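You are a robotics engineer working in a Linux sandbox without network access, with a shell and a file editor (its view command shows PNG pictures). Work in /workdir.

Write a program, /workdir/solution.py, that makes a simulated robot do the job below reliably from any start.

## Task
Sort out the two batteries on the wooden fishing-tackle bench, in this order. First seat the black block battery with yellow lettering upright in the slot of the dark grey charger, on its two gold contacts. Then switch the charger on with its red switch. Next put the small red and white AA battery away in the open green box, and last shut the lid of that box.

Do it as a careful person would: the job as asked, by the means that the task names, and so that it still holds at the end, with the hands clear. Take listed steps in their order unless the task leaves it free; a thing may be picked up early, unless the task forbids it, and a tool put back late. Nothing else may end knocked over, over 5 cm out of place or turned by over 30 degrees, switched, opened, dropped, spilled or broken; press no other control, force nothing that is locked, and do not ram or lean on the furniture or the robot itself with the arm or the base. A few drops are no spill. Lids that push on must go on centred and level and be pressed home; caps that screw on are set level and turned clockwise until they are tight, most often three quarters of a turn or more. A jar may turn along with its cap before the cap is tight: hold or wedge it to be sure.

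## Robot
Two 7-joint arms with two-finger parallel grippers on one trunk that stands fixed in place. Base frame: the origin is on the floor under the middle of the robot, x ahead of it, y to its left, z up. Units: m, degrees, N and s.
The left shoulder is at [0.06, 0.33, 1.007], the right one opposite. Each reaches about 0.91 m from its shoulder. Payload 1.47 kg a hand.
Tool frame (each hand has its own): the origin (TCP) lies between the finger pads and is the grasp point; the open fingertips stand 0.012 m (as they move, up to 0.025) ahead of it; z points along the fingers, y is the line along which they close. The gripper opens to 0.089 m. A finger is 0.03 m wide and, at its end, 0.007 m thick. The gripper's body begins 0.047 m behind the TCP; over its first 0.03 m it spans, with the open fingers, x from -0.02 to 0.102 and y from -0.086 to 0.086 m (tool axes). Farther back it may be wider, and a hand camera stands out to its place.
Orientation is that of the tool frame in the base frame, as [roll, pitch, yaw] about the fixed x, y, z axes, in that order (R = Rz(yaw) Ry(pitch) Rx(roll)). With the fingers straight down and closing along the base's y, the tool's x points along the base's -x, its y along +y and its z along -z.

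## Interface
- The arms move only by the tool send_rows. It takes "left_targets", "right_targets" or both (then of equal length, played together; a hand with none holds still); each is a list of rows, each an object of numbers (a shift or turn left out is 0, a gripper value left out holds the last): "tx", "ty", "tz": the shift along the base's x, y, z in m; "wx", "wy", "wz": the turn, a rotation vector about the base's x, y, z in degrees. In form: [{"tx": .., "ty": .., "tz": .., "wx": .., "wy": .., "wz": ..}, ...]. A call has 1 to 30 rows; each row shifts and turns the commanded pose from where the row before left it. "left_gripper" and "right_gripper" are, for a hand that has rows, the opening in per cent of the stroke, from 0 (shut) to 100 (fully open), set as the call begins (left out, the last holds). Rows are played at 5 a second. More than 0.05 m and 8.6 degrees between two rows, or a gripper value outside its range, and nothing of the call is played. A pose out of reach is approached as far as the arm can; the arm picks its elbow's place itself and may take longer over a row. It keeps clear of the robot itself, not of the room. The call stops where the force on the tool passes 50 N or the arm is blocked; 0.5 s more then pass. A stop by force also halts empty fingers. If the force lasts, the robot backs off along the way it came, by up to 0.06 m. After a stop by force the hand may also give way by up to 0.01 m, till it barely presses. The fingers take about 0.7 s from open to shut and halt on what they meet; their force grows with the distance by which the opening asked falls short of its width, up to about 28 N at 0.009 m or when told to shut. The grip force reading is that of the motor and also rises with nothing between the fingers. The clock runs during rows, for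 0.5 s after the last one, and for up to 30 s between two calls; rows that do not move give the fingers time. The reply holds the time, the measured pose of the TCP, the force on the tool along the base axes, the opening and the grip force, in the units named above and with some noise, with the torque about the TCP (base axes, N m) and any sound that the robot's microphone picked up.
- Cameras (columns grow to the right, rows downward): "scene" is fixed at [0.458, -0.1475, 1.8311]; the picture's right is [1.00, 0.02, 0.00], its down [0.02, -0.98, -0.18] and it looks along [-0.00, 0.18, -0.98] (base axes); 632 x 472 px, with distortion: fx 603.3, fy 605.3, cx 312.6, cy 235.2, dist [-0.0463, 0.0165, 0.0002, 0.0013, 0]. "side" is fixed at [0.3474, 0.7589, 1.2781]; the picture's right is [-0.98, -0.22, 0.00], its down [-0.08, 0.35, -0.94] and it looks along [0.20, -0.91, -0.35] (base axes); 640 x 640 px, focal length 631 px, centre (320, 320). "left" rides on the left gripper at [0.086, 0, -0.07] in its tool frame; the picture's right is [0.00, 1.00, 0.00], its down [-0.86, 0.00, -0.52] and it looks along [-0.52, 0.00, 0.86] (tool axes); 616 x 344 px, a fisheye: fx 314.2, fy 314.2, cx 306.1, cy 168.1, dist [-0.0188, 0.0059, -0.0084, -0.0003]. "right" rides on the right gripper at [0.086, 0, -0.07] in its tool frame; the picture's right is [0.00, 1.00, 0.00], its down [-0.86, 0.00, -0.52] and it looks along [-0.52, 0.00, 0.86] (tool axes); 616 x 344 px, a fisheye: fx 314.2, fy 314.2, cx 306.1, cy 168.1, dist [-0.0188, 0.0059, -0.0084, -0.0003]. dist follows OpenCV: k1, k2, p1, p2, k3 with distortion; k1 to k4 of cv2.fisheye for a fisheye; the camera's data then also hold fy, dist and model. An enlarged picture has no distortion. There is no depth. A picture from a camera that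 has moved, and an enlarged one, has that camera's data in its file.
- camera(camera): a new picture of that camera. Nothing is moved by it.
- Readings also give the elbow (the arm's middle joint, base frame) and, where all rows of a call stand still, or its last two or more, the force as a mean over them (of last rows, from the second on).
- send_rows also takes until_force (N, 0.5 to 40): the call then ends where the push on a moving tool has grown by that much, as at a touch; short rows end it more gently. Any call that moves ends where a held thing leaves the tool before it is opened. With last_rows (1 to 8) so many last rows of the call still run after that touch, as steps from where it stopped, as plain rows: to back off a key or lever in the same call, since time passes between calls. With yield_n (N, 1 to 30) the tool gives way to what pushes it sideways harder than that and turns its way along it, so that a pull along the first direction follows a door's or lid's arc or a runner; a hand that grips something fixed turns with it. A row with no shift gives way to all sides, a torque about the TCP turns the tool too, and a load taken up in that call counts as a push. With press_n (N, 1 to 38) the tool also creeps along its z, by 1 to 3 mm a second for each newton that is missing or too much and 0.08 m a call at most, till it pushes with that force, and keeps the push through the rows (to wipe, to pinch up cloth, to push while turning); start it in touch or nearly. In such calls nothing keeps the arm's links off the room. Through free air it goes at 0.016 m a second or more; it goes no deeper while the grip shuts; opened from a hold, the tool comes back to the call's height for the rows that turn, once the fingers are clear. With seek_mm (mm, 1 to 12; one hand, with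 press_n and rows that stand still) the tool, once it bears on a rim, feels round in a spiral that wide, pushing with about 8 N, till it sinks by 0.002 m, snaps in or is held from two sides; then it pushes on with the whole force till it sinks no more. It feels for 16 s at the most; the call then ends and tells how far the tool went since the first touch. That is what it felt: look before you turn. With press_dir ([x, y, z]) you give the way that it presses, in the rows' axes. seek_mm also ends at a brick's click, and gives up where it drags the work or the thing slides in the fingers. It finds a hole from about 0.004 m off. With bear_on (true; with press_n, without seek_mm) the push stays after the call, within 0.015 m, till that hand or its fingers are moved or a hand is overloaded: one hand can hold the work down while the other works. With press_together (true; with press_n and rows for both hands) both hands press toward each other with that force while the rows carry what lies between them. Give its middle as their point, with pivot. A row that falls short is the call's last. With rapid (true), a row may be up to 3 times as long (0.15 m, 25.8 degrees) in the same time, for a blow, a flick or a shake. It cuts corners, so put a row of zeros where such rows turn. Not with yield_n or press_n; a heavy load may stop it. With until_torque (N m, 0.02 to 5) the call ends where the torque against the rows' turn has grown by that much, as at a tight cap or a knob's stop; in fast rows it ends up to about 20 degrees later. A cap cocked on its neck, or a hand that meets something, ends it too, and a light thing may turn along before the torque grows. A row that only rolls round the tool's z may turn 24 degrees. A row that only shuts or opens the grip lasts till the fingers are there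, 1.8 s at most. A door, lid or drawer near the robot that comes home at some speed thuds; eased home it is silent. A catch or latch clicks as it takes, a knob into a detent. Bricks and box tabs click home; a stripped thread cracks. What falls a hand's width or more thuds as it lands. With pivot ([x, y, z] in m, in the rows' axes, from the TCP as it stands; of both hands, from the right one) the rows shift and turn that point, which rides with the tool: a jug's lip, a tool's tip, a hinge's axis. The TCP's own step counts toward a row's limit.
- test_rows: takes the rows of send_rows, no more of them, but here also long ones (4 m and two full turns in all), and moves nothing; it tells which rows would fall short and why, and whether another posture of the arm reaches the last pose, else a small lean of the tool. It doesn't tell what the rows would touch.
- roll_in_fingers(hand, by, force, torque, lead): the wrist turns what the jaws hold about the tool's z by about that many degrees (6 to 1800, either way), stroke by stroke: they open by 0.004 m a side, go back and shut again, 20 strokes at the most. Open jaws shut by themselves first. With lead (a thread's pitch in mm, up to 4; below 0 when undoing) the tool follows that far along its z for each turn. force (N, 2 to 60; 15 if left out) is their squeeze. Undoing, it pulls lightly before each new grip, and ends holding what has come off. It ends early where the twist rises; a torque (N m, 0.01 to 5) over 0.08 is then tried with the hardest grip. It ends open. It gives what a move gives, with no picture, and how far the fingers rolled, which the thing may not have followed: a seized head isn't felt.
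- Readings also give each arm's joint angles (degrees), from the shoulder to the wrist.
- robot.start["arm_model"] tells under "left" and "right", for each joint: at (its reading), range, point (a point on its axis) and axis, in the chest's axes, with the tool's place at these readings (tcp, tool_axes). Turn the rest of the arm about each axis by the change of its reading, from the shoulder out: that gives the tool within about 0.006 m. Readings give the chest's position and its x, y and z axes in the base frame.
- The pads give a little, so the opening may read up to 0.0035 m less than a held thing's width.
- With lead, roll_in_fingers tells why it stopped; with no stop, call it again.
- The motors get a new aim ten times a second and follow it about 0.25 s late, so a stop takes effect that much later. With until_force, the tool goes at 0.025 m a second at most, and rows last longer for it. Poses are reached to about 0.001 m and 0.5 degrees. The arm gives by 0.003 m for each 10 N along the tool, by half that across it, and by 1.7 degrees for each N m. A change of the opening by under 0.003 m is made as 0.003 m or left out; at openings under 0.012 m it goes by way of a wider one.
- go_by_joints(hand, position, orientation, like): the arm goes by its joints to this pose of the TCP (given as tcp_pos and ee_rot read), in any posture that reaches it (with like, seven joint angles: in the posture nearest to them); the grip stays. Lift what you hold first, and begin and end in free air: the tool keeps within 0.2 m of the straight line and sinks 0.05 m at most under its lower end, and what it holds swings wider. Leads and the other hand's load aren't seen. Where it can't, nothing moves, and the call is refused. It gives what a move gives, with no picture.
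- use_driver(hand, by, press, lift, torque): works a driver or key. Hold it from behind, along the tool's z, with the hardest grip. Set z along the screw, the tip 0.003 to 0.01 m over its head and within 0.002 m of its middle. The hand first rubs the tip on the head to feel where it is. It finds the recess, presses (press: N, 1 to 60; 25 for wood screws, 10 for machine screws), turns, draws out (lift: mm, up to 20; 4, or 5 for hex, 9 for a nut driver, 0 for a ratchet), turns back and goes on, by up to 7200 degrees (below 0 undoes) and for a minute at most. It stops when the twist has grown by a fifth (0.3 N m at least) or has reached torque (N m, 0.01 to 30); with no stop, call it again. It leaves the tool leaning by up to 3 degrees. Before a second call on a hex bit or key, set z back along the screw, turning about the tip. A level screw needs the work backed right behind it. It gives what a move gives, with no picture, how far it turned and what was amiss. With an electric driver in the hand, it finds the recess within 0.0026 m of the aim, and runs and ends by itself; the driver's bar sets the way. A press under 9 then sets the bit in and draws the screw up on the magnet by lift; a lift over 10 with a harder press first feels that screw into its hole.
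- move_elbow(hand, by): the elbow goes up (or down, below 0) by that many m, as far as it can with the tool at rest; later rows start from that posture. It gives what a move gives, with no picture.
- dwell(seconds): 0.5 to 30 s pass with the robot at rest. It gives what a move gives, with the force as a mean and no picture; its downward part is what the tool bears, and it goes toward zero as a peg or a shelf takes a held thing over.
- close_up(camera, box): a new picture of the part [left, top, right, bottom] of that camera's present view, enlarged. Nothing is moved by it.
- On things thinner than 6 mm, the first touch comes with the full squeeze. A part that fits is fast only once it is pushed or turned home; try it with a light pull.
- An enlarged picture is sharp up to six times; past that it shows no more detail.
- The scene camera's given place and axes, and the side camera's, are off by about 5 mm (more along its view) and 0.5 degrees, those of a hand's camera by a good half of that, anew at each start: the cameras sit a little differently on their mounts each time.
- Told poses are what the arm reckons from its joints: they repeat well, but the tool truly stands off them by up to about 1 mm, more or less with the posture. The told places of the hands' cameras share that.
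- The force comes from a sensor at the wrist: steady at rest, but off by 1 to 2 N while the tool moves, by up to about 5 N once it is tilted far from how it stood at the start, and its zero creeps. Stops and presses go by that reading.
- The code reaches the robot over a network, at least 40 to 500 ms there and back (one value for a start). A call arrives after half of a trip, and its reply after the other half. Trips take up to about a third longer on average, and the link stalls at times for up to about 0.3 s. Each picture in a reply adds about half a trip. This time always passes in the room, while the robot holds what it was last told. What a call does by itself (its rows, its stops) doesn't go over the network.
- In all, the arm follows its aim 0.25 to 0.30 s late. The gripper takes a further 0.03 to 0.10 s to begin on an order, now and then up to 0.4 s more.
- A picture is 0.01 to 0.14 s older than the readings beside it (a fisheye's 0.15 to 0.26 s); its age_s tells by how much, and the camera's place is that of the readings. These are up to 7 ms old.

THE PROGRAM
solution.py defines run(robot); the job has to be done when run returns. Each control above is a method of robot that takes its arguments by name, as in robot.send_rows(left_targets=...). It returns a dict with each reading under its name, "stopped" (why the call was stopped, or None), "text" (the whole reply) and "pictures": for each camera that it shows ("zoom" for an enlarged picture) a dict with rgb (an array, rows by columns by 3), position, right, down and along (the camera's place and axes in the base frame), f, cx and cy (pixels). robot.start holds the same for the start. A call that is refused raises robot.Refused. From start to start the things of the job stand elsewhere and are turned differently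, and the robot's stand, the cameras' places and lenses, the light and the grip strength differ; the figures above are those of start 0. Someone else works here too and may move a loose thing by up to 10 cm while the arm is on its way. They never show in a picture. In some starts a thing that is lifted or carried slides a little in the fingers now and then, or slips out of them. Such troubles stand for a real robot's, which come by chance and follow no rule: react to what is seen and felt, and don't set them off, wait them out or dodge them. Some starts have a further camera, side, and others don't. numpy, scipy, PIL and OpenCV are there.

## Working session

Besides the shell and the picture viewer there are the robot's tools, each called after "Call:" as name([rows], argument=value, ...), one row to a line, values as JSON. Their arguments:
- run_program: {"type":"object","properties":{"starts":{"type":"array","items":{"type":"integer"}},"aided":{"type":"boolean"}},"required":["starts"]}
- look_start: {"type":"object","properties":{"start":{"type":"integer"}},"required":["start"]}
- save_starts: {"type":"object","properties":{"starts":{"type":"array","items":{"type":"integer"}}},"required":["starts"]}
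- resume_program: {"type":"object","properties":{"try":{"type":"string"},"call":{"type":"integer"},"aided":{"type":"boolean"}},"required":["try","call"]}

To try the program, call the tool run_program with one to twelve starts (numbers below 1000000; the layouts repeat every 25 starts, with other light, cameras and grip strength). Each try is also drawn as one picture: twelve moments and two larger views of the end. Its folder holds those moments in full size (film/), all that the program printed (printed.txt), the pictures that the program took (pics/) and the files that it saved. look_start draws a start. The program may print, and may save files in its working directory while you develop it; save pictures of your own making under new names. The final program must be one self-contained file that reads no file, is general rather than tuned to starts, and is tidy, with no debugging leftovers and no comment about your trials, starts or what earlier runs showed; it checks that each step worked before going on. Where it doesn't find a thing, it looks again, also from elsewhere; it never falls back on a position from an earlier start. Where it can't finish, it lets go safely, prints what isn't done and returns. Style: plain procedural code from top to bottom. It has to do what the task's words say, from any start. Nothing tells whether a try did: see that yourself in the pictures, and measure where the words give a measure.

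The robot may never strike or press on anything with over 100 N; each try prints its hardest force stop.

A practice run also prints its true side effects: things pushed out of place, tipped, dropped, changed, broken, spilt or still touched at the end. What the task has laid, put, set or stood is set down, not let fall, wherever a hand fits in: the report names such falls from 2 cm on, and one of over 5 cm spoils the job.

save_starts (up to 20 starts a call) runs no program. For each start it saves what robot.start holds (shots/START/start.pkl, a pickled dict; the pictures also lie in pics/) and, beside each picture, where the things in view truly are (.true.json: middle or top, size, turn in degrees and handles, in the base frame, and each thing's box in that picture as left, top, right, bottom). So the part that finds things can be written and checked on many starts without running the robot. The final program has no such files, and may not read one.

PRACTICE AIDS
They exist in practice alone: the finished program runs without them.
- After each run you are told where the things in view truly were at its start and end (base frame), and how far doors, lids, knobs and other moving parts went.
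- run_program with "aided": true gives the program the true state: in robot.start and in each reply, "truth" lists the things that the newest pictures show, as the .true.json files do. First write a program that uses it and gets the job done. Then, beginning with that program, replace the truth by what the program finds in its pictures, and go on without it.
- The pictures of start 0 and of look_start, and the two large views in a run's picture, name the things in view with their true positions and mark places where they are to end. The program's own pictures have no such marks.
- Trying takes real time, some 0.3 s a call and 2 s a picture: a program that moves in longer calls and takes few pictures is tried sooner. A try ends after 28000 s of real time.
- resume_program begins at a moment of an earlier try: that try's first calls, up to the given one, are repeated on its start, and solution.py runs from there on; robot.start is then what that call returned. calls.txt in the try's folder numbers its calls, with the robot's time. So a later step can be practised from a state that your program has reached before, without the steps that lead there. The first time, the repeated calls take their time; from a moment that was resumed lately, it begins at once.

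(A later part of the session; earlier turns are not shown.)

Call:
run_program(starts=[2001,3014,4027,5040,6053,7066,8079,9092,10105,11118,12131,13144])

```text
start 2001: the program ran to its end; ended at 238 s after 103 calls; force stops 0; side effects: none; picture: runs/016_start2001/film.png
truly, at the start (base frame, m): sounder battery middle [0.714, 0.026, 0.825], turned -87.0 degrees; battery charger bay top [0.77, 0.15, 0.832], turned -90.0 degrees; battery charger switch middle [0.708, 0.115, 0.835], turned to -10.0 degrees (shut -10.0, open 10.0); aa battery middle [0.47, 0.061, 0.807], turned -31.0 degrees; lure box middle [0.492, -0.133, 0.825], turned 42.0 degrees; lure box lid middle [0.444, -0.08, 0.92], turned to 100.0 degrees (shut 0.0, open 100.0); oil lantern middle [0.64, -0.38, 0.977], turned -90.0 degrees; oil lantern globe middle [0.638, -0.38, 0.929], slid to -0.0 (shut 0.0, open 0.04); spoon lure middle [0.495, 0.297, 0.811], turned -90.0 degrees; oil lantern wick dial middle [0.571, -0.38, 0.832], turned to 0.0 degrees (shut 0.0, open 90.0); spoon lure middle [0.499, 0.346, 0.811], turned -77.0 degrees
truly, at the end (base frame, m): sounder battery middle [0.769, 0.151, 0.857], turned -90.0 degrees; battery charger bay top [0.77, 0.15, 0.832], turned -90.0 degrees; battery charger switch middle [0.708, 0.115, 0.835], turned to 10.0 degrees (shut -10.0, open 10.0); aa battery middle [0.5, -0.151, 0.815], turned -48.0 degrees; lure box middle [0.492, -0.133, 0.825], turned 42.0 degrees; lure box lid middle [0.492, -0.134, 0.857], turned to -0.0 degrees (shut 0.0, open 100.0); spoon lure middle [0.499, 0.346, 0.811], turned -77.0 degrees; wobbler lure middle [0.513, 0.395, 0.816], turned -86.0 degrees; wobbler lure middle [0.503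, 0.437, 0.816], turned -79.0 degrees; spoon lure middle [0.495, 0.297, 0.811], turned -90.0 degrees; lure tray middle [0.51, 0.38, 0.812], turned -90.0 degrees; wobbler lure middle [0.504, 0.475, 0.816], turned -85.0 degrees; oil lantern middle [0.64, -0.38, 0.977], turned -90.0 degrees; oil lantern globe middle [0.638, -0.38, 0.929], slid to -0.0 (shut 0.0, open 0.04); oil lantern wick dial middle [0.571, -0.38, 0.832], turned to 0.0 degrees (shut 0.0, open 90.0)
truly, parts that move: battery charger switch turns from -10 (shut) to 10 (open) degrees: -10 at the start, -10 to 10 on the way, 10 at the end; lure box lid turns from 0 (shut) to 100 (open) degrees: 100 at the start, -0 to 100 on the way, -0 at the end; oil lantern globe slides from 0 (shut) to 40 (open) mm: -0 at the start, -0 to -0 on the way, -0 at the end; oil lantern wick dial turns from 0 (shut) to 90 (open) degrees: 0 at the start, 0 to 0 on the way, 0 at the end; kitchen scale tare button slides from 0 (shut) to 2 (open) mm: -0 at the start, -0 to -0 on the way, -0 at the end; tackle bench sixth drawer slides from 0 (shut) to 394 (open) mm: 0 at the start, 0 to 0 on the way, 0 at the end; dynamo lamp crank turns from 0 (shut) to 360 (open) degrees: 0 at the start, 0 to 0 on the way, 0 at the end; dynamo lamp switch turns from -10 (shut) to 10 (open) degrees: -10 at the start, -10 to -10 on the way, -10 at the end
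All done.

start 3014: the program ran to its end; ended at 278 s after 107 calls; force stops 0; side effects: none; picture: runs/016_start3014/film.png
truly, at the start (base frame, m): sounder battery middle [0.507, 0.128, 0.825], turned -143.0 degrees; battery charger bay top [0.77, 0.2, 0.832], turned -90.0 degrees; battery charger switch middle [0.708, 0.165, 0.835], turned to -10.0 degrees (shut -10.0, open 10.0); aa battery middle [0.414, 0.196, 0.807], turned -72.0 degrees; lure box middle [0.476, -0.163, 0.825], turned -17.0 degrees; lure box lid middle [0.497, -0.095, 0.92], turned to 100.0 degrees (shut 0.0, open 100.0); oil lantern middle [0.64, -0.33, 0.977], turned -90.0 degrees; oil lantern globe middle [0.638, -0.33, 0.929], slid to -0.0 (shut 0.0, open 0.04); oil lantern wick dial middle [0.571, -0.33, 0.832], turned to 0.0 degrees (shut 0.0, open 90.0); spoon lure middle [0.495, 0.347, 0.811], turned -90.0 degrees; spoon lure middle [0.499, 0.396, 0.811], turned -77.0 degrees
truly, at the end (base frame, m): sounder battery middle [0.772, 0.197, 0.857], turned 90.0 degrees; battery charger bay top [0.77, 0.2, 0.832], turned -90.0 degrees; battery charger switch middle [0.708, 0.165, 0.835], turned to 10.0 degrees (shut -10.0, open 10.0); aa battery middle [0.466, -0.181, 0.815], turned -109.0 degrees; lure box middle [0.476, -0.162, 0.825], turned -17.0 degrees; lure box lid middle [0.476, -0.164, 0.857], turned to -0.0 degrees (shut 0.0, open 100.0); spoon lure middle [0.495, 0.347, 0.811], turned -90.0 degrees; spoon lure middle [0.499, 0.396, 0.811], turned -77.0 degrees; wobbler lure middle [0.513, 0.445, 0.816], turned -86.0 degrees; lure tray middle [0.51, 0.43, 0.812], turned -90.0 degrees; wobbler lure middle [0.503, 0.487, 0.816], turned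 -79.0 degrees; oil lantern middle [0.64, -0.33, 0.977], turned -90.0 degrees; oil lantern globe middle [0.638, -0.33, 0.929], slid to -0.0 (shut 0.0, open 0.04); wobbler lure middle [0.504, 0.525, 0.816], turned -85.0 degrees; oil lantern wick dial middle [0.571, -0.33, 0.832], turned to 0.0 degrees (shut 0.0, open 90.0)
truly, parts that move: battery charger switch turns from -10 (shut) to 10 (open) degrees: -10 at the start, -10 to 10 on the way, 10 at the end; lure box lid turns from 0 (shut) to 100 (open) degrees: 100 at the start, -0 to 100 on the way, -0 at the end; oil lantern globe slides from 0 (shut) to 40 (open) mm: -0 at the start, -0 to -0 on the way, -0 at the end; oil lantern wick dial turns from 0 (shut) to 90 (open) degrees: 0 at the start, 0 to 0 on the way, 0 at the end; tackle bench sixth drawer slides from 0 (shut) to 394 (open) mm: 0 at the start, 0 to 0 on the way, 0 at the end; kitchen scale tare button slides from 0 (shut) to 2 (open) mm: -0 at the start, -0 to -0 on the way, -0 at the end; dynamo lamp crank turns from 0 (shut) to 360 (open) degrees: 0 at the start, 0 to 0 on the way, 0 at the end; dynamo lamp switch turns from -10 (shut) to 10 (open) degrees: -10 at the start, -10 to -10 on the way, -10 at the end
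All done.

start 4027: the program ran to its end; ended at 308 s after 129 calls; force stops 0; side effects: none; picture: runs/016_start4027/film.png
truly, at the start (base frame, m): sounder battery middle [0.682, -0.027, 0.825], turned 24.0 degrees; battery charger bay top [0.77, 0.15, 0.832], turned -90.0 degrees; battery charger switch middle [0.708, 0.115, 0.835], turned to -10.0 degrees (shut -10.0, open 10.0); aa battery middle [0.419, 0.105, 0.807], turned -90.0 degrees; lure box middle [0.542, -0.105, 0.825], turned -6.0 degrees; lure box lid middle [0.549, -0.034, 0.92], turned to 100.0 degrees (shut 0.0, open 100.0); oil lantern middle [0.64, -0.38, 0.977], turned -90.0 degrees; oil lantern globe middle [0.638, -0.38, 0.929], slid to -0.0 (shut 0.0, open 0.04); oil lantern wick dial middle [0.571, -0.38, 0.832], turned to 0.0 degrees (shut 0.0, open 90.0); spoon lure middle [0.495, 0.297, 0.811], turned -90.0 degrees; spoon lure middle [0.499, 0.346, 0.811], turned -77.0 degrees
truly, at the end (base frame, m): sounder battery middle [0.77, 0.149, 0.857], turned 90.0 degrees; battery charger bay top [0.77, 0.15, 0.832], turned -90.0 degrees; battery charger switch middle [0.708, 0.115, 0.835], turned to 10.0 degrees (shut -10.0, open 10.0); aa battery middle [0.534, -0.123, 0.815], turned -97.0 degrees; lure box middle [0.542, -0.104, 0.825], turned -6.0 degrees; lure box lid middle [0.542, -0.105, 0.857], turned to -0.0 degrees (shut 0.0, open 100.0); spoon lure middle [0.499, 0.346, 0.811], turned -77.0 degrees; wobbler lure middle [0.513, 0.395, 0.816], turned -86.0 degrees; wobbler lure middle [0.503, 0.437, 0.816], turned -79.0 degrees; spoon lure middle [0.495, 0.297, 0.811], turned -90.0 degrees; lure tray middle [0.51, 0.38, 0.812], turned -90.0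 degrees; wobbler lure middle [0.504, 0.475, 0.816], turned -85.0 degrees; oil lantern middle [0.64, -0.38, 0.977], turned -90.0 degrees; oil lantern globe middle [0.638, -0.38, 0.929], slid to -0.0 (shut 0.0, open 0.04); oil lantern wick dial middle [0.571, -0.38, 0.832], turned to 0.0 degrees (shut 0.0, open 90.0)
truly, parts that move: battery charger switch turns from -10 (shut) to 10 (open) degrees: -10 at the start, -10 to 10 on the way, 10 at the end; lure box lid turns from 0 (shut) to 100 (open) degrees: 100 at the start, -0 to 100 on the way, -0 at the end; oil lantern globe slides from 0 (shut) to 40 (open) mm: -0 at the start, -0 to -0 on the way, -0 at the end; oil lantern wick dial turns from 0 (shut) to 90 (open) degrees: 0 at the start, 0 to 0 on the way, 0 at the end; kitchen scale tare button slides from 0 (shut) to 2 (open) mm: -0 at the start, -0 to -0 on the way, -0 at the end; dynamo lamp crank turns from 0 (shut) to 360 (open) degrees: 0 at the start, 0 to 0 on the way, 0 at the end; dynamo lamp switch turns from -10 (shut) to 10 (open) degrees: -10 at the start, -10 to -10 on the way, -10 at the end
Setback while trying to seat the block battery in the charger: the right hand was held up: stopped in row 8 (right hand): the held thing left the tool; the commanded pose is now the measured one
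All done.

start 5040: the program ran to its end; ended at 238 s after 105 calls; force stops 0; side effects: none; picture: runs/016_start5040/film.png
truly, at the start (base frame, m): sounder battery middle [0.483, 0.046, 0.825], turned -149.0 degrees; battery charger bay top [0.77, 0.2, 0.832], turned -90.0 degrees; battery charger switch middle [0.708, 0.165, 0.835], turned to -10.0 degrees (shut -10.0, open 10.0); aa battery middle [0.435, 0.278, 0.807], turned -22.0 degrees; lure box middle [0.561, -0.092, 0.825], turned 81.0 degrees; lure box lid middle [0.49, -0.081, 0.92], turned to 100.0 degrees (shut 0.0, open 100.0); spoon lure middle [0.495, 0.347, 0.811], turned -90.0 degrees; oil lantern middle [0.64, -0.33, 0.977], turned -90.0 degrees; spoon lure middle [0.499, 0.396, 0.811], turned -77.0 degrees; oil lantern globe middle [0.638, -0.33, 0.929], slid to -0.0 (shut 0.0, open 0.04); lure tray middle [0.51, 0.43, 0.812], turned -90.0 degrees; wobbler lure middle [0.513, 0.445, 0.816], turned -86.0 degrees
truly, at the end (base frame, m): sounder battery middle [0.77, 0.201, 0.857], turned -90.0 degrees; battery charger bay top [0.77, 0.2, 0.832], turned -90.0 degrees; battery charger switch middle [0.708, 0.165, 0.835], turned to 10.0 degrees (shut -10.0, open 10.0); aa battery middle [0.578, -0.104, 0.815], turned -9.0 degrees; lure box middle [0.56, -0.092, 0.825], turned 81.0 degrees; lure box lid middle [0.562, -0.092, 0.857], turned to -0.0 degrees (shut 0.0, open 100.0); spoon lure middle [0.495, 0.347, 0.811], turned -90.0 degrees; spoon lure middle [0.499, 0.396, 0.811], turned -77.0 degrees; wobbler lure middle [0.513, 0.445, 0.816], turned -86.0 degrees; lure tray middle [0.51, 0.43, 0.812], turned -90.0 degrees; wobbler lure middle [0.503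, 0.487, 0.816], turned -79.0 degrees; oil lantern middle [0.64, -0.33, 0.977], turned -90.0 degrees; oil lantern globe middle [0.638, -0.33, 0.929], slid to -0.0 (shut 0.0, open 0.04); wobbler lure middle [0.504, 0.525, 0.816], turned -85.0 degrees; oil lantern wick dial middle [0.571, -0.33, 0.832], turned to 0.0 degrees (shut 0.0, open 90.0)
truly, parts that move: battery charger switch turns from -10 (shut) to 10 (open) degrees: -10 at the start, -10 to 10 on the way, 10 at the end; lure box lid turns from 0 (shut) to 100 (open) degrees: 100 at the start, -0 to 100 on the way, -0 at the end; oil lantern globe slides from 0 (shut) to 40 (open) mm: -0 at the start, -0 to -0 on the way, -0 at the end; oil lantern wick dial turns from 0 (shut) to 90 (open) degrees: 0 at the start, 0 to 0 on the way, 0 at the end; tackle bench sixth drawer slides from 0 (shut) to 394 (open) mm: 0 at the start, 0 to 0 on the way, 0 at the end; kitchen scale tare button slides from 0 (shut) to 2 (open) mm: -0 at the start, -0 to -0 on the way, -0 at the end; tackle bench seventh drawer slides from 0 (shut) to 394 (open) mm: 0 at the start, 0 to 0 on the way, 0 at the end; dynamo lamp crank turns from 0 (shut) to 360 (open) degrees: 0 at the start, 0 to 0 on the way, 0 at the end
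All done.

start 6053: the program ran to its end; ended at 231 s after 105 calls; force stops 0; side effects: none; picture: runs/016_start6053/film.png
truly, at the start (base frame, m): sounder battery middle [0.568, 0.013, 0.825], turned -83.0 degrees; battery charger bay top [0.77, 0.15, 0.832], turned -90.0 degrees; battery charger switch middle [0.708, 0.115, 0.835], turned to -10.0 degrees (shut -10.0, open 10.0); aa battery middle [0.403, 0.245, 0.807], turned -177.0 degrees; lure box middle [0.504, -0.196, 0.825], turned 11.0 degrees; lure box lid middle [0.49, -0.126, 0.92], turned to 100.0 degrees (shut 0.0, open 100.0); spoon lure middle [0.495, 0.297, 0.811], turned -90.0 degrees; spoon lure middle [0.499, 0.346, 0.811], turned -77.0 degrees; lure tray middle [0.51, 0.38, 0.812], turned -90.0 degrees; wobbler lure middle [0.513, 0.395, 0.816], turned -86.0 degrees; oil lantern middle [0.64, -0.38, 0.977], turned -90.0 degrees; oil lantern globe middle [0.638, -0.38, 0.929], slid to -0.0 (shut 0.0, open 0.04); wobbler lure middle [0.503, 0.437, 0.816], turned -79.0 degrees; oil lantern wick dial middle [0.571, -0.38, 0.832], turned to 0.0 degrees (shut 0.0, open 90.0)
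truly, at the end (base frame, m): sounder battery middle [0.77, 0.149, 0.857], turned -90.0 degrees; battery charger bay top [0.77, 0.15, 0.832], turned -90.0 degrees; battery charger switch middle [0.708, 0.115, 0.835], turned to 10.0 degrees (shut -10.0, open 10.0); aa battery middle [0.5, -0.213, 0.815], turned 100.0 degrees; lure box middle [0.504, -0.195, 0.825], turned 11.0 degrees; lure box lid middle [0.504, -0.196, 0.857], turned to -0.0 degrees (shut 0.0, open 100.0); spoon lure middle [0.499, 0.346, 0.811], turned -77.0 degrees; wobbler lure middle [0.513, 0.395, 0.816], turned -86.0 degrees; wobbler lure middle [0.503, 0.437, 0.816], turned -79.0 degrees; spoon lure middle [0.495, 0.297, 0.811], turned -90.0 degrees; lure tray middle [0.51, 0.38, 0.812], turned -90.0 degrees; wobbler lure middle [0.504, 0.475, 0.816], turned -85.0 degrees; oil lantern middle [0.64, -0.38, 0.977], turned -90.0 degrees; oil lantern globe middle [0.638, -0.38, 0.929], slid to -0.0 (shut 0.0, open 0.04); oil lantern wick dial middle [0.571, -0.38, 0.832], turned to 0.0 degrees (shut 0.0, open 90.0)
truly, parts that move: battery charger switch turns from -10 (shut) to 10 (open) degrees: -10 at the start, -10 to 10 on the way, 10 at the end; lure box lid turns from 0 (shut) to 100 (open) degrees: 100 at the start, -0 to 100 on the way, -0 at the end; oil lantern globe slides from 0 (shut) to 40 (open) mm: -0 at the start, -0 to -0 on the way, -0 at the end; oil lantern wick dial turns from 0 (shut) to 90 (open) degrees: 0 at the start, 0 to 0 on the way, 0 at the end; kitchen scale tare button slides from 0 (shut) to 2 (open) mm: -0 at the start, -0 to -0 on the way, -0 at the end; dynamo lamp crank turns from 0 (shut) to 360 (open) degrees: 0 at the start, 0 to 0 on the way, 0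 at the end; dynamo lamp switch turns from -10 (shut) to 10 (open) degrees: -10 at the start, -10 to -10 on the way, -10 at the end
All done.

start 7066: the program ran to its end; ended at 282 s after 128 calls; force stops 0; side effects: none; picture: runs/016_start7066/film.png
truly, at the start (base frame, m): sounder battery middle [0.584, -0.185, 0.825], turned -102.0 degrees; battery charger bay top [0.77, 0.1, 0.832], turned -90.0 degrees; battery charger switch middle [0.708, 0.065, 0.835], turned to -10.0 degrees (shut -10.0, open 10.0); aa battery middle [0.639, 0.183, 0.807], turned -155.0 degrees; lure box middle [0.459, -0.165, 0.825], turned -113.0 degrees; lure box lid middle [0.525, -0.193, 0.92], turned to 100.0 degrees (shut 0.0, open 100.0); spoon lure middle [0.495, 0.247, 0.811], turned -90.0 degrees; spoon lure middle [0.499, 0.296, 0.811], turned -77.0 degrees; wobbler lure middle [0.513, 0.345, 0.816], turned -86.0 degrees; lure tray middle [0.51, 0.33, 0.812], turned -90.0 degrees; oil lantern middle [0.64, -0.43, 0.977], turned -90.0 degrees; oil lantern globe middle [0.638, -0.43, 0.929], slid to -0.0 (shut 0.0, open 0.04); wobbler lure middle [0.503, 0.387, 0.816], turned -79.0 degrees
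truly, at the end (base frame, m): sounder battery middle [0.77, 0.097, 0.857], turned 90.0 degrees; battery charger bay top [0.77, 0.1, 0.832], turned -90.0 degrees; battery charger switch middle [0.708, 0.065, 0.835], turned to 10.0 degrees (shut -10.0, open 10.0); aa battery middle [0.442, -0.162, 0.815], turned -22.0 degrees; lure box middle [0.46, -0.165, 0.825], turned -113.0 degrees; lure box lid middle [0.459, -0.165, 0.857], turned to -0.0 degrees (shut 0.0, open 100.0); wobbler lure middle [0.503, 0.387, 0.816], turned -79.0 degrees; wobbler lure middle [0.513, 0.345, 0.816], turned -86.0 degrees; wobbler lure middle [0.504, 0.425, 0.816], turned -85.0 degrees; spoon lure middle [0.499, 0.296, 0.811], turned -77.0 degrees; lure tray middle [0.51, 0.33, 0.812], turned -90.0 degrees; spoon lure middle [0.495, 0.247, 0.811], turned -90.0 degrees; oil lantern middle [0.64, -0.43, 0.977], turned -90.0 degrees; oil lantern globe middle [0.638, -0.43, 0.929], slid to -0.0 (shut 0.0, open 0.04); oil lantern wick dial middle [0.571, -0.43, 0.832], turned to 0.0 degrees (shut 0.0, open 90.0)
truly, parts that move: battery charger switch turns from -10 (shut) to 10 (open) degrees: -10 at the start, -10 to 10 on the way, 10 at the end; lure box lid turns from 0 (shut) to 100 (open) degrees: 100 at the start, -0 to 100 on the way, -0 at the end; oil lantern globe slides from 0 (shut) to 40 (open) mm: -0 at the start, -0 to -0 on the way, -0 at the end; oil lantern wick dial turns from 0 (shut) to 90 (open) degrees: 0 at the start, 0 to 0 on the way, 0 at the end; kitchen scale tare button slides from 0 (shut) to 2 (open) mm: -0 at the start, -0 to -0 on the way, -0 at the end; dynamo lamp crank turns from 0 (shut) to 360 (open) degrees: 0 at the start, 0 to 0 on the way, 0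 at the end; dynamo lamp switch turns from -10 (shut) to 10 (open) degrees: -10 at the start, -10 to -10 on the way, -10 at the end; tackle bench seventh drawer slides from 0 (shut) to 394 (open) mm: 0 at the start, 0 to 0 on the way, 0 at the end
All done.

start 8079: the program ran to its end; ended at 268 s after 118 calls; force stops 0; side effects: none; picture: runs/016_start8079/film.png
truly, at the start (base frame, m): sounder battery middle [0.692, 0.021, 0.825], turned -19.0 degrees; battery charger bay top [0.77, 0.15, 0.832], turned -90.0 degrees; battery charger switch middle [0.708, 0.115, 0.835], turned to -10.0 degrees (shut -10.0, open 10.0); aa battery middle [0.402, 0.106, 0.807], turned -105.0 degrees; lure box middle [0.542, -0.139, 0.825], turned 20.0 degrees; lure box lid middle [0.517, -0.072, 0.92], turned to 100.0 degrees (shut 0.0, open 100.0); oil lantern middle [0.64, -0.38, 0.977], turned -90.0 degrees; spoon lure middle [0.495, 0.297, 0.811], turned -90.0 degrees; oil lantern globe middle [0.638, -0.38, 0.929], slid to -0.0 (shut 0.0, open 0.04); spoon lure middle [0.499, 0.346, 0.811], turned -77.0 degrees
truly, at the end (base frame, m): sounder battery middle [0.773, 0.15, 0.857], turned 90.0 degrees; battery charger bay top [0.77, 0.15, 0.832], turned -90.0 degrees; battery charger switch middle [0.708, 0.115, 0.835], turned to 10.0 degrees (shut -10.0, open 10.0); aa battery middle [0.544, -0.156, 0.815], turned 110.0 degrees; lure box middle [0.542, -0.138, 0.825], turned 20.0 degrees; lure box lid middle [0.542, -0.139, 0.857], turned to -0.0 degrees (shut 0.0, open 100.0); spoon lure middle [0.499, 0.346, 0.811], turned -77.0 degrees; wobbler lure middle [0.513, 0.395, 0.816], turned -86.0 degrees; wobbler lure middle [0.503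, 0.437, 0.816], turned -79.0 degrees; spoon lure middle [0.495, 0.297, 0.811], turned -90.0 degrees; lure tray middle [0.51, 0.38, 0.812], turned -90.0 degrees; wobbler lure middle [0.504, 0.475, 0.816], turned -85.0 degrees; oil lantern middle [0.64, -0.38, 0.977], turned -90.0 degrees; oil lantern globe middle [0.638, -0.38, 0.929], slid to -0.0 (shut 0.0, open 0.04); oil lantern wick dial middle [0.571, -0.38, 0.832], turned to 0.0 degrees (shut 0.0, open 90.0)
truly, parts that move: battery charger switch turns from -10 (shut) to 10 (open) degrees: -10 at the start, -10 to 10 on the way, 10 at the end; lure box lid turns from 0 (shut) to 100 (open) degrees: 100 at the start, -0 to 100 on the way, -0 at the end; oil lantern globe slides from 0 (shut) to 40 (open) mm: -0 at the start, -0 to -0 on the way, -0 at the end; oil lantern wick dial turns from 0 (shut) to 90 (open) degrees: 0 at the start, 0 to 0 on the way, 0 at the end; kitchen scale tare button slides from 0 (shut) to 2 (open) mm: -0 at the start, -0 to -0 on the way, -0 at the end; tackle bench sixth drawer slides from 0 (shut) to 394 (open) mm: 0 at the start, 0 to 0 on the way, 0 at the end; dynamo lamp crank turns from 0 (shut) to 360 (open) degrees: 0 at the start, 0 to 0 on the way, 0 at the end; dynamo lamp switch turns from -10 (shut) to 10 (open) degrees: -10 at the start, -10 to -10 on the way, -10 at the end
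Setback while trying to seat the block battery in the charger: the block is not where it was
All done.

start 9092: the program ran to its end; ended at 247 s after 116 calls; force stops 0; side effects: none; picture: runs/016_start9092/film.png
truly, at the start (base frame, m): sounder battery middle [0.564, 0.158, 0.825], turned 151.0 degrees; battery charger bay top [0.77, 0.2, 0.832], turned -90.0 degrees; battery charger switch middle [0.708, 0.165, 0.835], turned to -10.0 degrees (shut -10.0, open 10.0); aa battery middle [0.537, 0.26, 0.807], turned -168.0 degrees; lure box middle [0.461, -0.196, 0.825], turned 131.0 degrees; lure box lid middle [0.407, -0.243, 0.92], turned to 100.0 degrees (shut 0.0, open 100.0); spoon lure middle [0.495, 0.347, 0.811], turned -90.0 degrees; oil lantern middle [0.64, -0.33, 0.977], turned -90.0 degrees; spoon lure middle [0.499, 0.396, 0.811], turned -77.0 degrees; oil lantern globe middle [0.638, -0.33, 0.929], slid to -0.0 (shut 0.0, open 0.04); oil lantern wick dial middle [0.571, -0.33, 0.832], turned to 0.0 degrees (shut 0.0, open 90.0); lure tray middle [0.51, 0.43, 0.812], turned -90.0 degrees; wobbler lure middle [0.513, 0.445, 0.816], turned -86.0 degrees
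truly, at the end (base frame, m): sounder battery middle [0.771, 0.199, 0.857], turned 90.0 degrees; battery charger bay top [0.77, 0.2, 0.832], turned -90.0 degrees; battery charger switch middle [0.708, 0.165, 0.835], turned to 10.0 degrees (shut -10.0, open 10.0); aa battery middle [0.469, -0.183, 0.815], turned -139.0 degrees; lure box middle [0.46, -0.196, 0.825], turned 132.0 degrees; lure box lid middle [0.461, -0.196, 0.857], turned to -0.0 degrees (shut 0.0, open 100.0); spoon lure middle [0.495, 0.347, 0.811], turned -90.0 degrees; spoon lure middle [0.499, 0.396, 0.811], turned -77.0 degrees; wobbler lure middle [0.513, 0.445, 0.816], turned -86.0 degrees; lure tray middle [0.51, 0.43, 0.812], turned -90.0 degrees; wobbler lure middle [0.503, 0.487, 0.816], turned -79.0 degrees; oil lantern middle [0.64, -0.33, 0.977], turned -90.0 degrees; oil lantern globe middle [0.638, -0.33, 0.929], slid to -0.0 (shut 0.0, open 0.04); wobbler lure middle [0.504, 0.525, 0.816], turned -85.0 degrees; oil lantern wick dial middle [0.571, -0.33, 0.832], turned to 0.0 degrees (shut 0.0, open 90.0)
truly, parts that move: battery charger switch turns from -10 (shut) to 10 (open) degrees: -10 at the start, -10 to 10 on the way, 10 at the end; lure box lid turns from 0 (shut) to 100 (open) degrees: 100 at the start, -0 to 100 on the way, -0 at the end; oil lantern globe slides from 0 (shut) to 40 (open) mm: -0 at the start, -0 to -0 on the way, -0 at the end; oil lantern wick dial turns from 0 (shut) to 90 (open) degrees: 0 at the start, 0 to 0 on the way, 0 at the end; tackle bench sixth drawer slides from 0 (shut) to 394 (open) mm: 0 at the start, 0 to 0 on the way, 0 at the end; dynamo lamp crank turns from 0 (shut) to 360 (open) degrees: 0 at the start, 0 to 0 on the way, 0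 at the end; dynamo lamp switch turns from -10 (shut) to 10 (open) degrees: -10 at the start, -10 to -10 on the way, -10 at the end; kitchen scale tare button slides from 0 (shut) to 2 (open) mm: -0 at the start, -0 to -0 on the way, -0 at the end
Setback while trying to seat the block battery in the charger: the block is not where it was
All done.

start 10105: the program ran to its end; ended at 265 s after 125 calls; force stops 0; side effects: none; picture: runs/016_start10105/film.png
truly, at the start (base frame, m): sounder battery middle [0.674, 0.053, 0.825], turned 7.0 degrees; battery charger bay top [0.82, 0.2, 0.832], turned -90.0 degrees; battery charger switch middle [0.758, 0.165, 0.835], turned to -10.0 degrees (shut -10.0, open 10.0); aa battery middle [0.55, 0.262, 0.807], turned 144.0 degrees; lure box middle [0.558, -0.118, 0.825], turned 8.0 degrees; lure box lid middle [0.548, -0.047, 0.92], turned to 100.0 degrees (shut 0.0, open 100.0); spoon lure middle [0.545, 0.347, 0.811], turned -90.0 degrees; spoon lure middle [0.549, 0.396, 0.811], turned -77.0 degrees; lure tray middle [0.56, 0.43, 0.812], turned -90.0 degrees; wobbler lure middle [0.563, 0.445, 0.816], turned -86.0 degrees
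truly, at the end (base frame, m): sounder battery middle [0.82, 0.202, 0.857], turned 90.0 degrees; battery charger bay top [0.82, 0.2, 0.832], turned -90.0 degrees; battery charger switch middle [0.758, 0.165, 0.835], turned to 10.0 degrees (shut -10.0, open 10.0); aa battery middle [0.555, -0.136, 0.815], turned 97.0 degrees; lure box middle [0.558, -0.118, 0.825], turned 8.0 degrees; lure box lid middle [0.558, -0.119, 0.857], turned to -0.0 degrees (shut 0.0, open 100.0); spoon lure middle [0.545, 0.347, 0.811], turned -90.0 degrees; spoon lure middle [0.549, 0.396, 0.811], turned -77.0 degrees; wobbler lure middle [0.563, 0.445, 0.816], turned -86.0 degrees; wobbler lure middle [0.553, 0.487, 0.816], turned -79.0 degrees; lure tray middle [0.56, 0.43, 0.812], turned -90.0 degrees
truly, parts that move: battery charger switch turns from -10 (shut) to 10 (open) degrees: -10 at the start, -10 to 10 on the way, 10 at the end; lure box lid turns from 0 (shut) to 100 (open) degrees: 100 at the start, -0 to 100 on the way, -0 at the end; oil lantern globe slides from 0 (shut) to 40 (open) mm: -0 at the start, -0 to -0 on the way, -0 at the end; oil lantern wick dial turns from 0 (shut) to 90 (open) degrees: 0 at the start, 0 to 0 on the way, 0 at the end; tackle bench sixth drawer slides from 0 (shut) to 394 (open) mm: 0 at the start, 0 to 0 on the way, 0 at the end; kitchen scale tare button slides from 0 (shut) to 2 (open) mm: -0 at the start, -0 to -0 on the way, -0 at the end; tackle bench seventh drawer slides from 0 (shut) to 394 (open) mm: 0 at the start, 0 to 0 on the way, 0 at the end; dynamo lamp crank turns from 0 (shut) to 360 (open) degrees: 0 at the start, 0 to 0 on the way, 0 at the end
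Setback while trying to seat the block battery in the charger: the left hand was held up: stopped in row 21 (left hand): the held thing left the tool; the commanded pose is now the measured one
All done.

start 11118: the program ran to its end; ended at 248 s after 118 calls; force stops 0; side effects: none; picture: runs/016_start11118/film.png
truly, at the start (base frame, m): sounder battery middle [0.509, 0.156, 0.825], turned 130.0 degrees; battery charger bay top [0.77, 0.15, 0.832], turned -90.0 degrees; battery charger switch middle [0.708, 0.115, 0.835], turned to -10.0 degrees (shut -10.0, open 10.0); aa battery middle [0.425, 0.132, 0.807], turned -7.0 degrees; lure box middle [0.448, -0.227, 0.825], turned -118.0 degrees; lure box lid middle [0.511, -0.261, 0.92], turned to 100.0 degrees (shut 0.0, open 100.0); spoon lure middle [0.495, 0.297, 0.811], turned -90.0 degrees; spoon lure middle [0.499, 0.346, 0.811], turned -77.0 degrees; lure tray middle [0.51, 0.38, 0.812], turned -90.0 degrees; wobbler lure middle [0.513, 0.395, 0.816], turned -86.0 degrees; oil lantern middle [0.64, -0.38, 0.977], turned -90.0 degrees; wobbler lure middle [0.503, 0.437, 0.816], turned -79.0 degrees; oil lantern globe middle [0.638, -0.38, 0.929], slid to -0.0 (shut 0.0, open 0.04)
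truly, at the end (base frame, m): sounder battery middle [0.77, 0.151, 0.857], turned 90.0 degrees; battery charger bay top [0.77, 0.15, 0.832], turned -90.0 degrees; battery charger switch middle [0.708, 0.115, 0.835], turned to 10.0 degrees (shut -10.0, open 10.0); aa battery middle [0.435, -0.213, 0.815], turned 153.0 degrees; lure box middle [0.449, -0.227, 0.825], turned -119.0 degrees; lure box lid middle [0.448, -0.227, 0.857], turned to -0.0 degrees (shut 0.0, open 100.0); spoon lure middle [0.499, 0.346, 0.811], turned -77.0 degrees; wobbler lure middle [0.513, 0.395, 0.816], turned -86.0 degrees; wobbler lure middle [0.503, 0.437, 0.816], turned -79.0 degrees; spoon lure middle [0.495, 0.297, 0.811], turned -90.0 degrees; lure tray middle [0.51, 0.38, 0.812], turned -90.0 degrees; wobbler lure middle [0.504, 0.475, 0.816], turned -85.0 degrees; oil lantern middle [0.64, -0.38, 0.977], turned -90.0 degrees; oil lantern globe middle [0.638, -0.38, 0.929], slid to -0.0 (shut 0.0, open 0.04); oil lantern wick dial middle [0.571, -0.38, 0.832], turned to 0.0 degrees (shut 0.0, open 90.0)
truly, parts that move: battery charger switch turns from -10 (shut) to 10 (open) degrees: -10 at the start, -10 to 10 on the way, 10 at the end; lure box lid turns from 0 (shut) to 100 (open) degrees: 100 at the start, -0 to 100 on the way, -0 at the end; oil lantern globe slides from 0 (shut) to 40 (open) mm: -0 at the start, -0 to -0 on the way, -0 at the end; oil lantern wick dial turns from 0 (shut) to 90 (open) degrees: 0 at the start, 0 to 0 on the way, 0 at the end; dynamo lamp crank turns from 0 (shut) to 360 (open) degrees: 0 at the start, 0 to 0 on the way, 0 at the end; dynamo lamp switch turns from -10 (shut) to 10 (open) degrees: -10 at the start, -10 to -10 on the way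, -10 at the end; kitchen scale tare button slides from 0 (shut) to 2 (open) mm: -0 at the start, -0 to -0 on the way, -0 at the end; tackle bench seventh drawer slides from 0 (shut) to 394 (open) mm: 0 at the start, 0 to 0 on the way, 0 at the end
Setback while trying to seat the block battery in the charger: the block is not where it was
All done.

start 12131: the program ran to its end; ended at 264 s after 107 calls; force stops 0; side effects: none; picture: runs/016_start12131/film.png
truly, at the start (base frame, m): sounder battery middle [0.617, 0.166, 0.825], turned -176.0 degrees; battery charger bay top [0.77, 0.15, 0.832], turned -90.0 degrees; battery charger switch middle [0.708, 0.115, 0.835], turned to -10.0 degrees (shut -10.0, open 10.0); aa battery middle [0.487, 0.125, 0.807], turned 121.0 degrees; lure box middle [0.445, -0.066, 0.825], turned -173.0 degrees; lure box lid middle [0.454, -0.137, 0.92], turned to 100.0 degrees (shut 0.0, open 100.0); oil lantern middle [0.64, -0.38, 0.977], turned -90.0 degrees; spoon lure middle [0.495, 0.297, 0.811], turned -90.0 degrees; oil lantern globe middle [0.638, -0.38, 0.929], slid to -0.0 (shut 0.0, open 0.04); oil lantern wick dial middle [0.571, -0.38, 0.832], turned to 0.0 degrees (shut 0.0, open 90.0); spoon lure middle [0.499, 0.346, 0.811], turned -77.0 degrees; wobbler lure middle [0.513, 0.395, 0.816], turned -86.0 degrees; lure tray middle [0.51, 0.38, 0.812], turned -90.0 degrees
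truly, at the end (base frame, m): sounder battery middle [0.769, 0.149, 0.857], turned -91.0 degrees; battery charger bay top [0.77, 0.15, 0.832], turned -90.0 degrees; battery charger switch middle [0.708, 0.115, 0.835], turned to 10.0 degrees (shut -10.0, open 10.0); aa battery middle [0.435, -0.046, 0.815], turned 97.0 degrees; lure box middle [0.445, -0.066, 0.825], turned -173.0 degrees; lure box lid middle [0.445, -0.065, 0.857], turned to -0.0 degrees (shut 0.0, open 100.0); spoon lure middle [0.499, 0.346, 0.811], turned -77.0 degrees; wobbler lure middle [0.513, 0.395, 0.816], turned -86.0 degrees; wobbler lure middle [0.503, 0.437, 0.816], turned -79.0 degrees; spoon lure middle [0.495, 0.297, 0.811], turned -90.0 degrees; lure tray middle [0.51, 0.38, 0.812], turned -90.0 degrees; wobbler lure middle [0.504, 0.475, 0.816], turned -85.0 degrees; oil lantern middle [0.64, -0.38, 0.977], turned -90.0 degrees; oil lantern globe middle [0.638, -0.38, 0.929], slid to -0.0 (shut 0.0, open 0.04); oil lantern wick dial middle [0.571, -0.38, 0.832], turned to 0.0 degrees (shut 0.0, open 90.0)
truly, parts that move: battery charger switch turns from -10 (shut) to 10 (open) degrees: -10 at the start, -10 to 10 on the way, 10 at the end; lure box lid turns from 0 (shut) to 100 (open) degrees: 100 at the start, -0 to 100 on the way, -0 at the end; oil lantern globe slides from 0 (shut) to 40 (open) mm: -0 at the start, -0 to -0 on the way, -0 at the end; oil lantern wick dial turns from 0 (shut) to 90 (open) degrees: 0 at the start, 0 to 0 on the way, 0 at the end; tackle bench sixth drawer slides from 0 (shut) to 394 (open) mm: 0 at the start, 0 to 0 on the way, 0 at the end; dynamo lamp crank turns from 0 (shut) to 360 (open) degrees: 0 at the start, 0 to 0 on the way,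 0 at the end; dynamo lamp switch turns from -10 (shut) to 10 (open) degrees: -10 at the start, -10 to -10 on the way, -10 at the end; kitchen scale tare button slides from 0 (shut) to 2 (open) mm: -0 at the start, -0 to -0 on the way, -0 at the end
All done.

start 13144: the program ran to its end; ended at 246 s after 106 calls; force stops 0; side effects: none; picture: runs/016_start13144/film.png
truly, at the start (base frame, m): sounder battery middle [0.658, 0.048, 0.825], turned -39.0 degrees; battery charger bay top [0.82, 0.1, 0.832], turned -90.0 degrees; battery charger switch middle [0.758, 0.065, 0.835], turned to -10.0 degrees (shut -10.0, open 10.0); aa battery middle [0.458, 0.136, 0.807], turned 69.0 degrees; lure box middle [0.666, -0.131, 0.825], turned -142.0 degrees; lure box lid middle [0.711, -0.187, 0.92], turned to 100.0 degrees (shut 0.0, open 100.0); spoon lure middle [0.545, 0.247, 0.811], turned -90.0 degrees; spoon lure middle [0.549, 0.296, 0.811], turned -77.0 degrees; wobbler lure middle [0.563, 0.345, 0.816], turned -86.0 degrees; lure tray middle [0.56, 0.33, 0.812], turned -90.0 degrees; wobbler lure middle [0.553, 0.387, 0.816], turned -79.0 degrees; wobbler lure middle [0.554, 0.425, 0.816], turned -85.0 degrees
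truly, at the end (base frame, m): sounder battery middle [0.82, 0.1, 0.857], turned -90.0 degrees; battery charger bay top [0.82, 0.1, 0.832], turned -90.0 degrees; battery charger switch middle [0.758, 0.065, 0.835], turned to 10.0 degrees (shut -10.0, open 10.0); aa battery middle [0.652, -0.117, 0.815], turned 129.0 degrees; lure box middle [0.667, -0.132, 0.825], turned -141.0 degrees; lure box lid middle [0.666, -0.131, 0.857], turned to -0.0 degrees (shut 0.0, open 100.0); wobbler lure middle [0.553, 0.387, 0.816], turned -79.0 degrees; wobbler lure middle [0.563, 0.345, 0.816], turned -86.0 degrees; wobbler lure middle [0.554, 0.425, 0.816], turned -85.0 degrees; spoon lure middle [0.549, 0.296, 0.811], turned -77.0 degrees; lure tray middle [0.56, 0.33, 0.812], turned -90.0 degrees; spoon lure middle [0.545, 0.247, 0.811], turned -90.0 degrees
truly, parts that move: battery charger switch turns from -10 (shut) to 10 (open) degrees: -10 at the start, -10 to 10 on the way, 10 at the end; lure box lid turns from 0 (shut) to 100 (open) degrees: 100 at the start, -0 to 100 on the way, -0 at the end; oil lantern globe slides from 0 (shut) to 40 (open) mm: -0 at the start, -0 to -0 on the way, -0 at the end; oil lantern wick dial turns from 0 (shut) to 90 (open) degrees: 0 at the start, 0 to 0 on the way, 0 at the end; tackle bench sixth drawer slides from 0 (shut) to 394 (open) mm: 0 at the start, 0 to 0 on the way, 0 at the end; kitchen scale tare button slides from 0 (shut) to 2 (open) mm: -0 at the start, -0 to -0 on the way, -0 at the end; dynamo lamp crank turns from 0 (shut) to 360 (open) degrees: 0 at the start, 0 to 0 on the way, 0 at the end; dynamo lamp switch turns from -10 (shut) to 10 (open) degrees: -10 at the start, -10 to -10 on the way, -10 at the end
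All done.
```

```bash
cd /workdir && wc -l solution.py && ls runs | tail -15 && python3 -c "import ast;ast.parse(open('solution.py').read());print('ok')" && md5sum solution.py
```

```text
1338 solution.py
015_start134
015_start135
015_start138
016_start10105
016_start11118
016_start12131
016_start13144
016_start2001
016_start3014
016_start4027
016_start5040
016_start6053
016_start7066
016_start8079
016_start9092
ok
a425cef1af22a533e703209d41cc261b  solution.py
```

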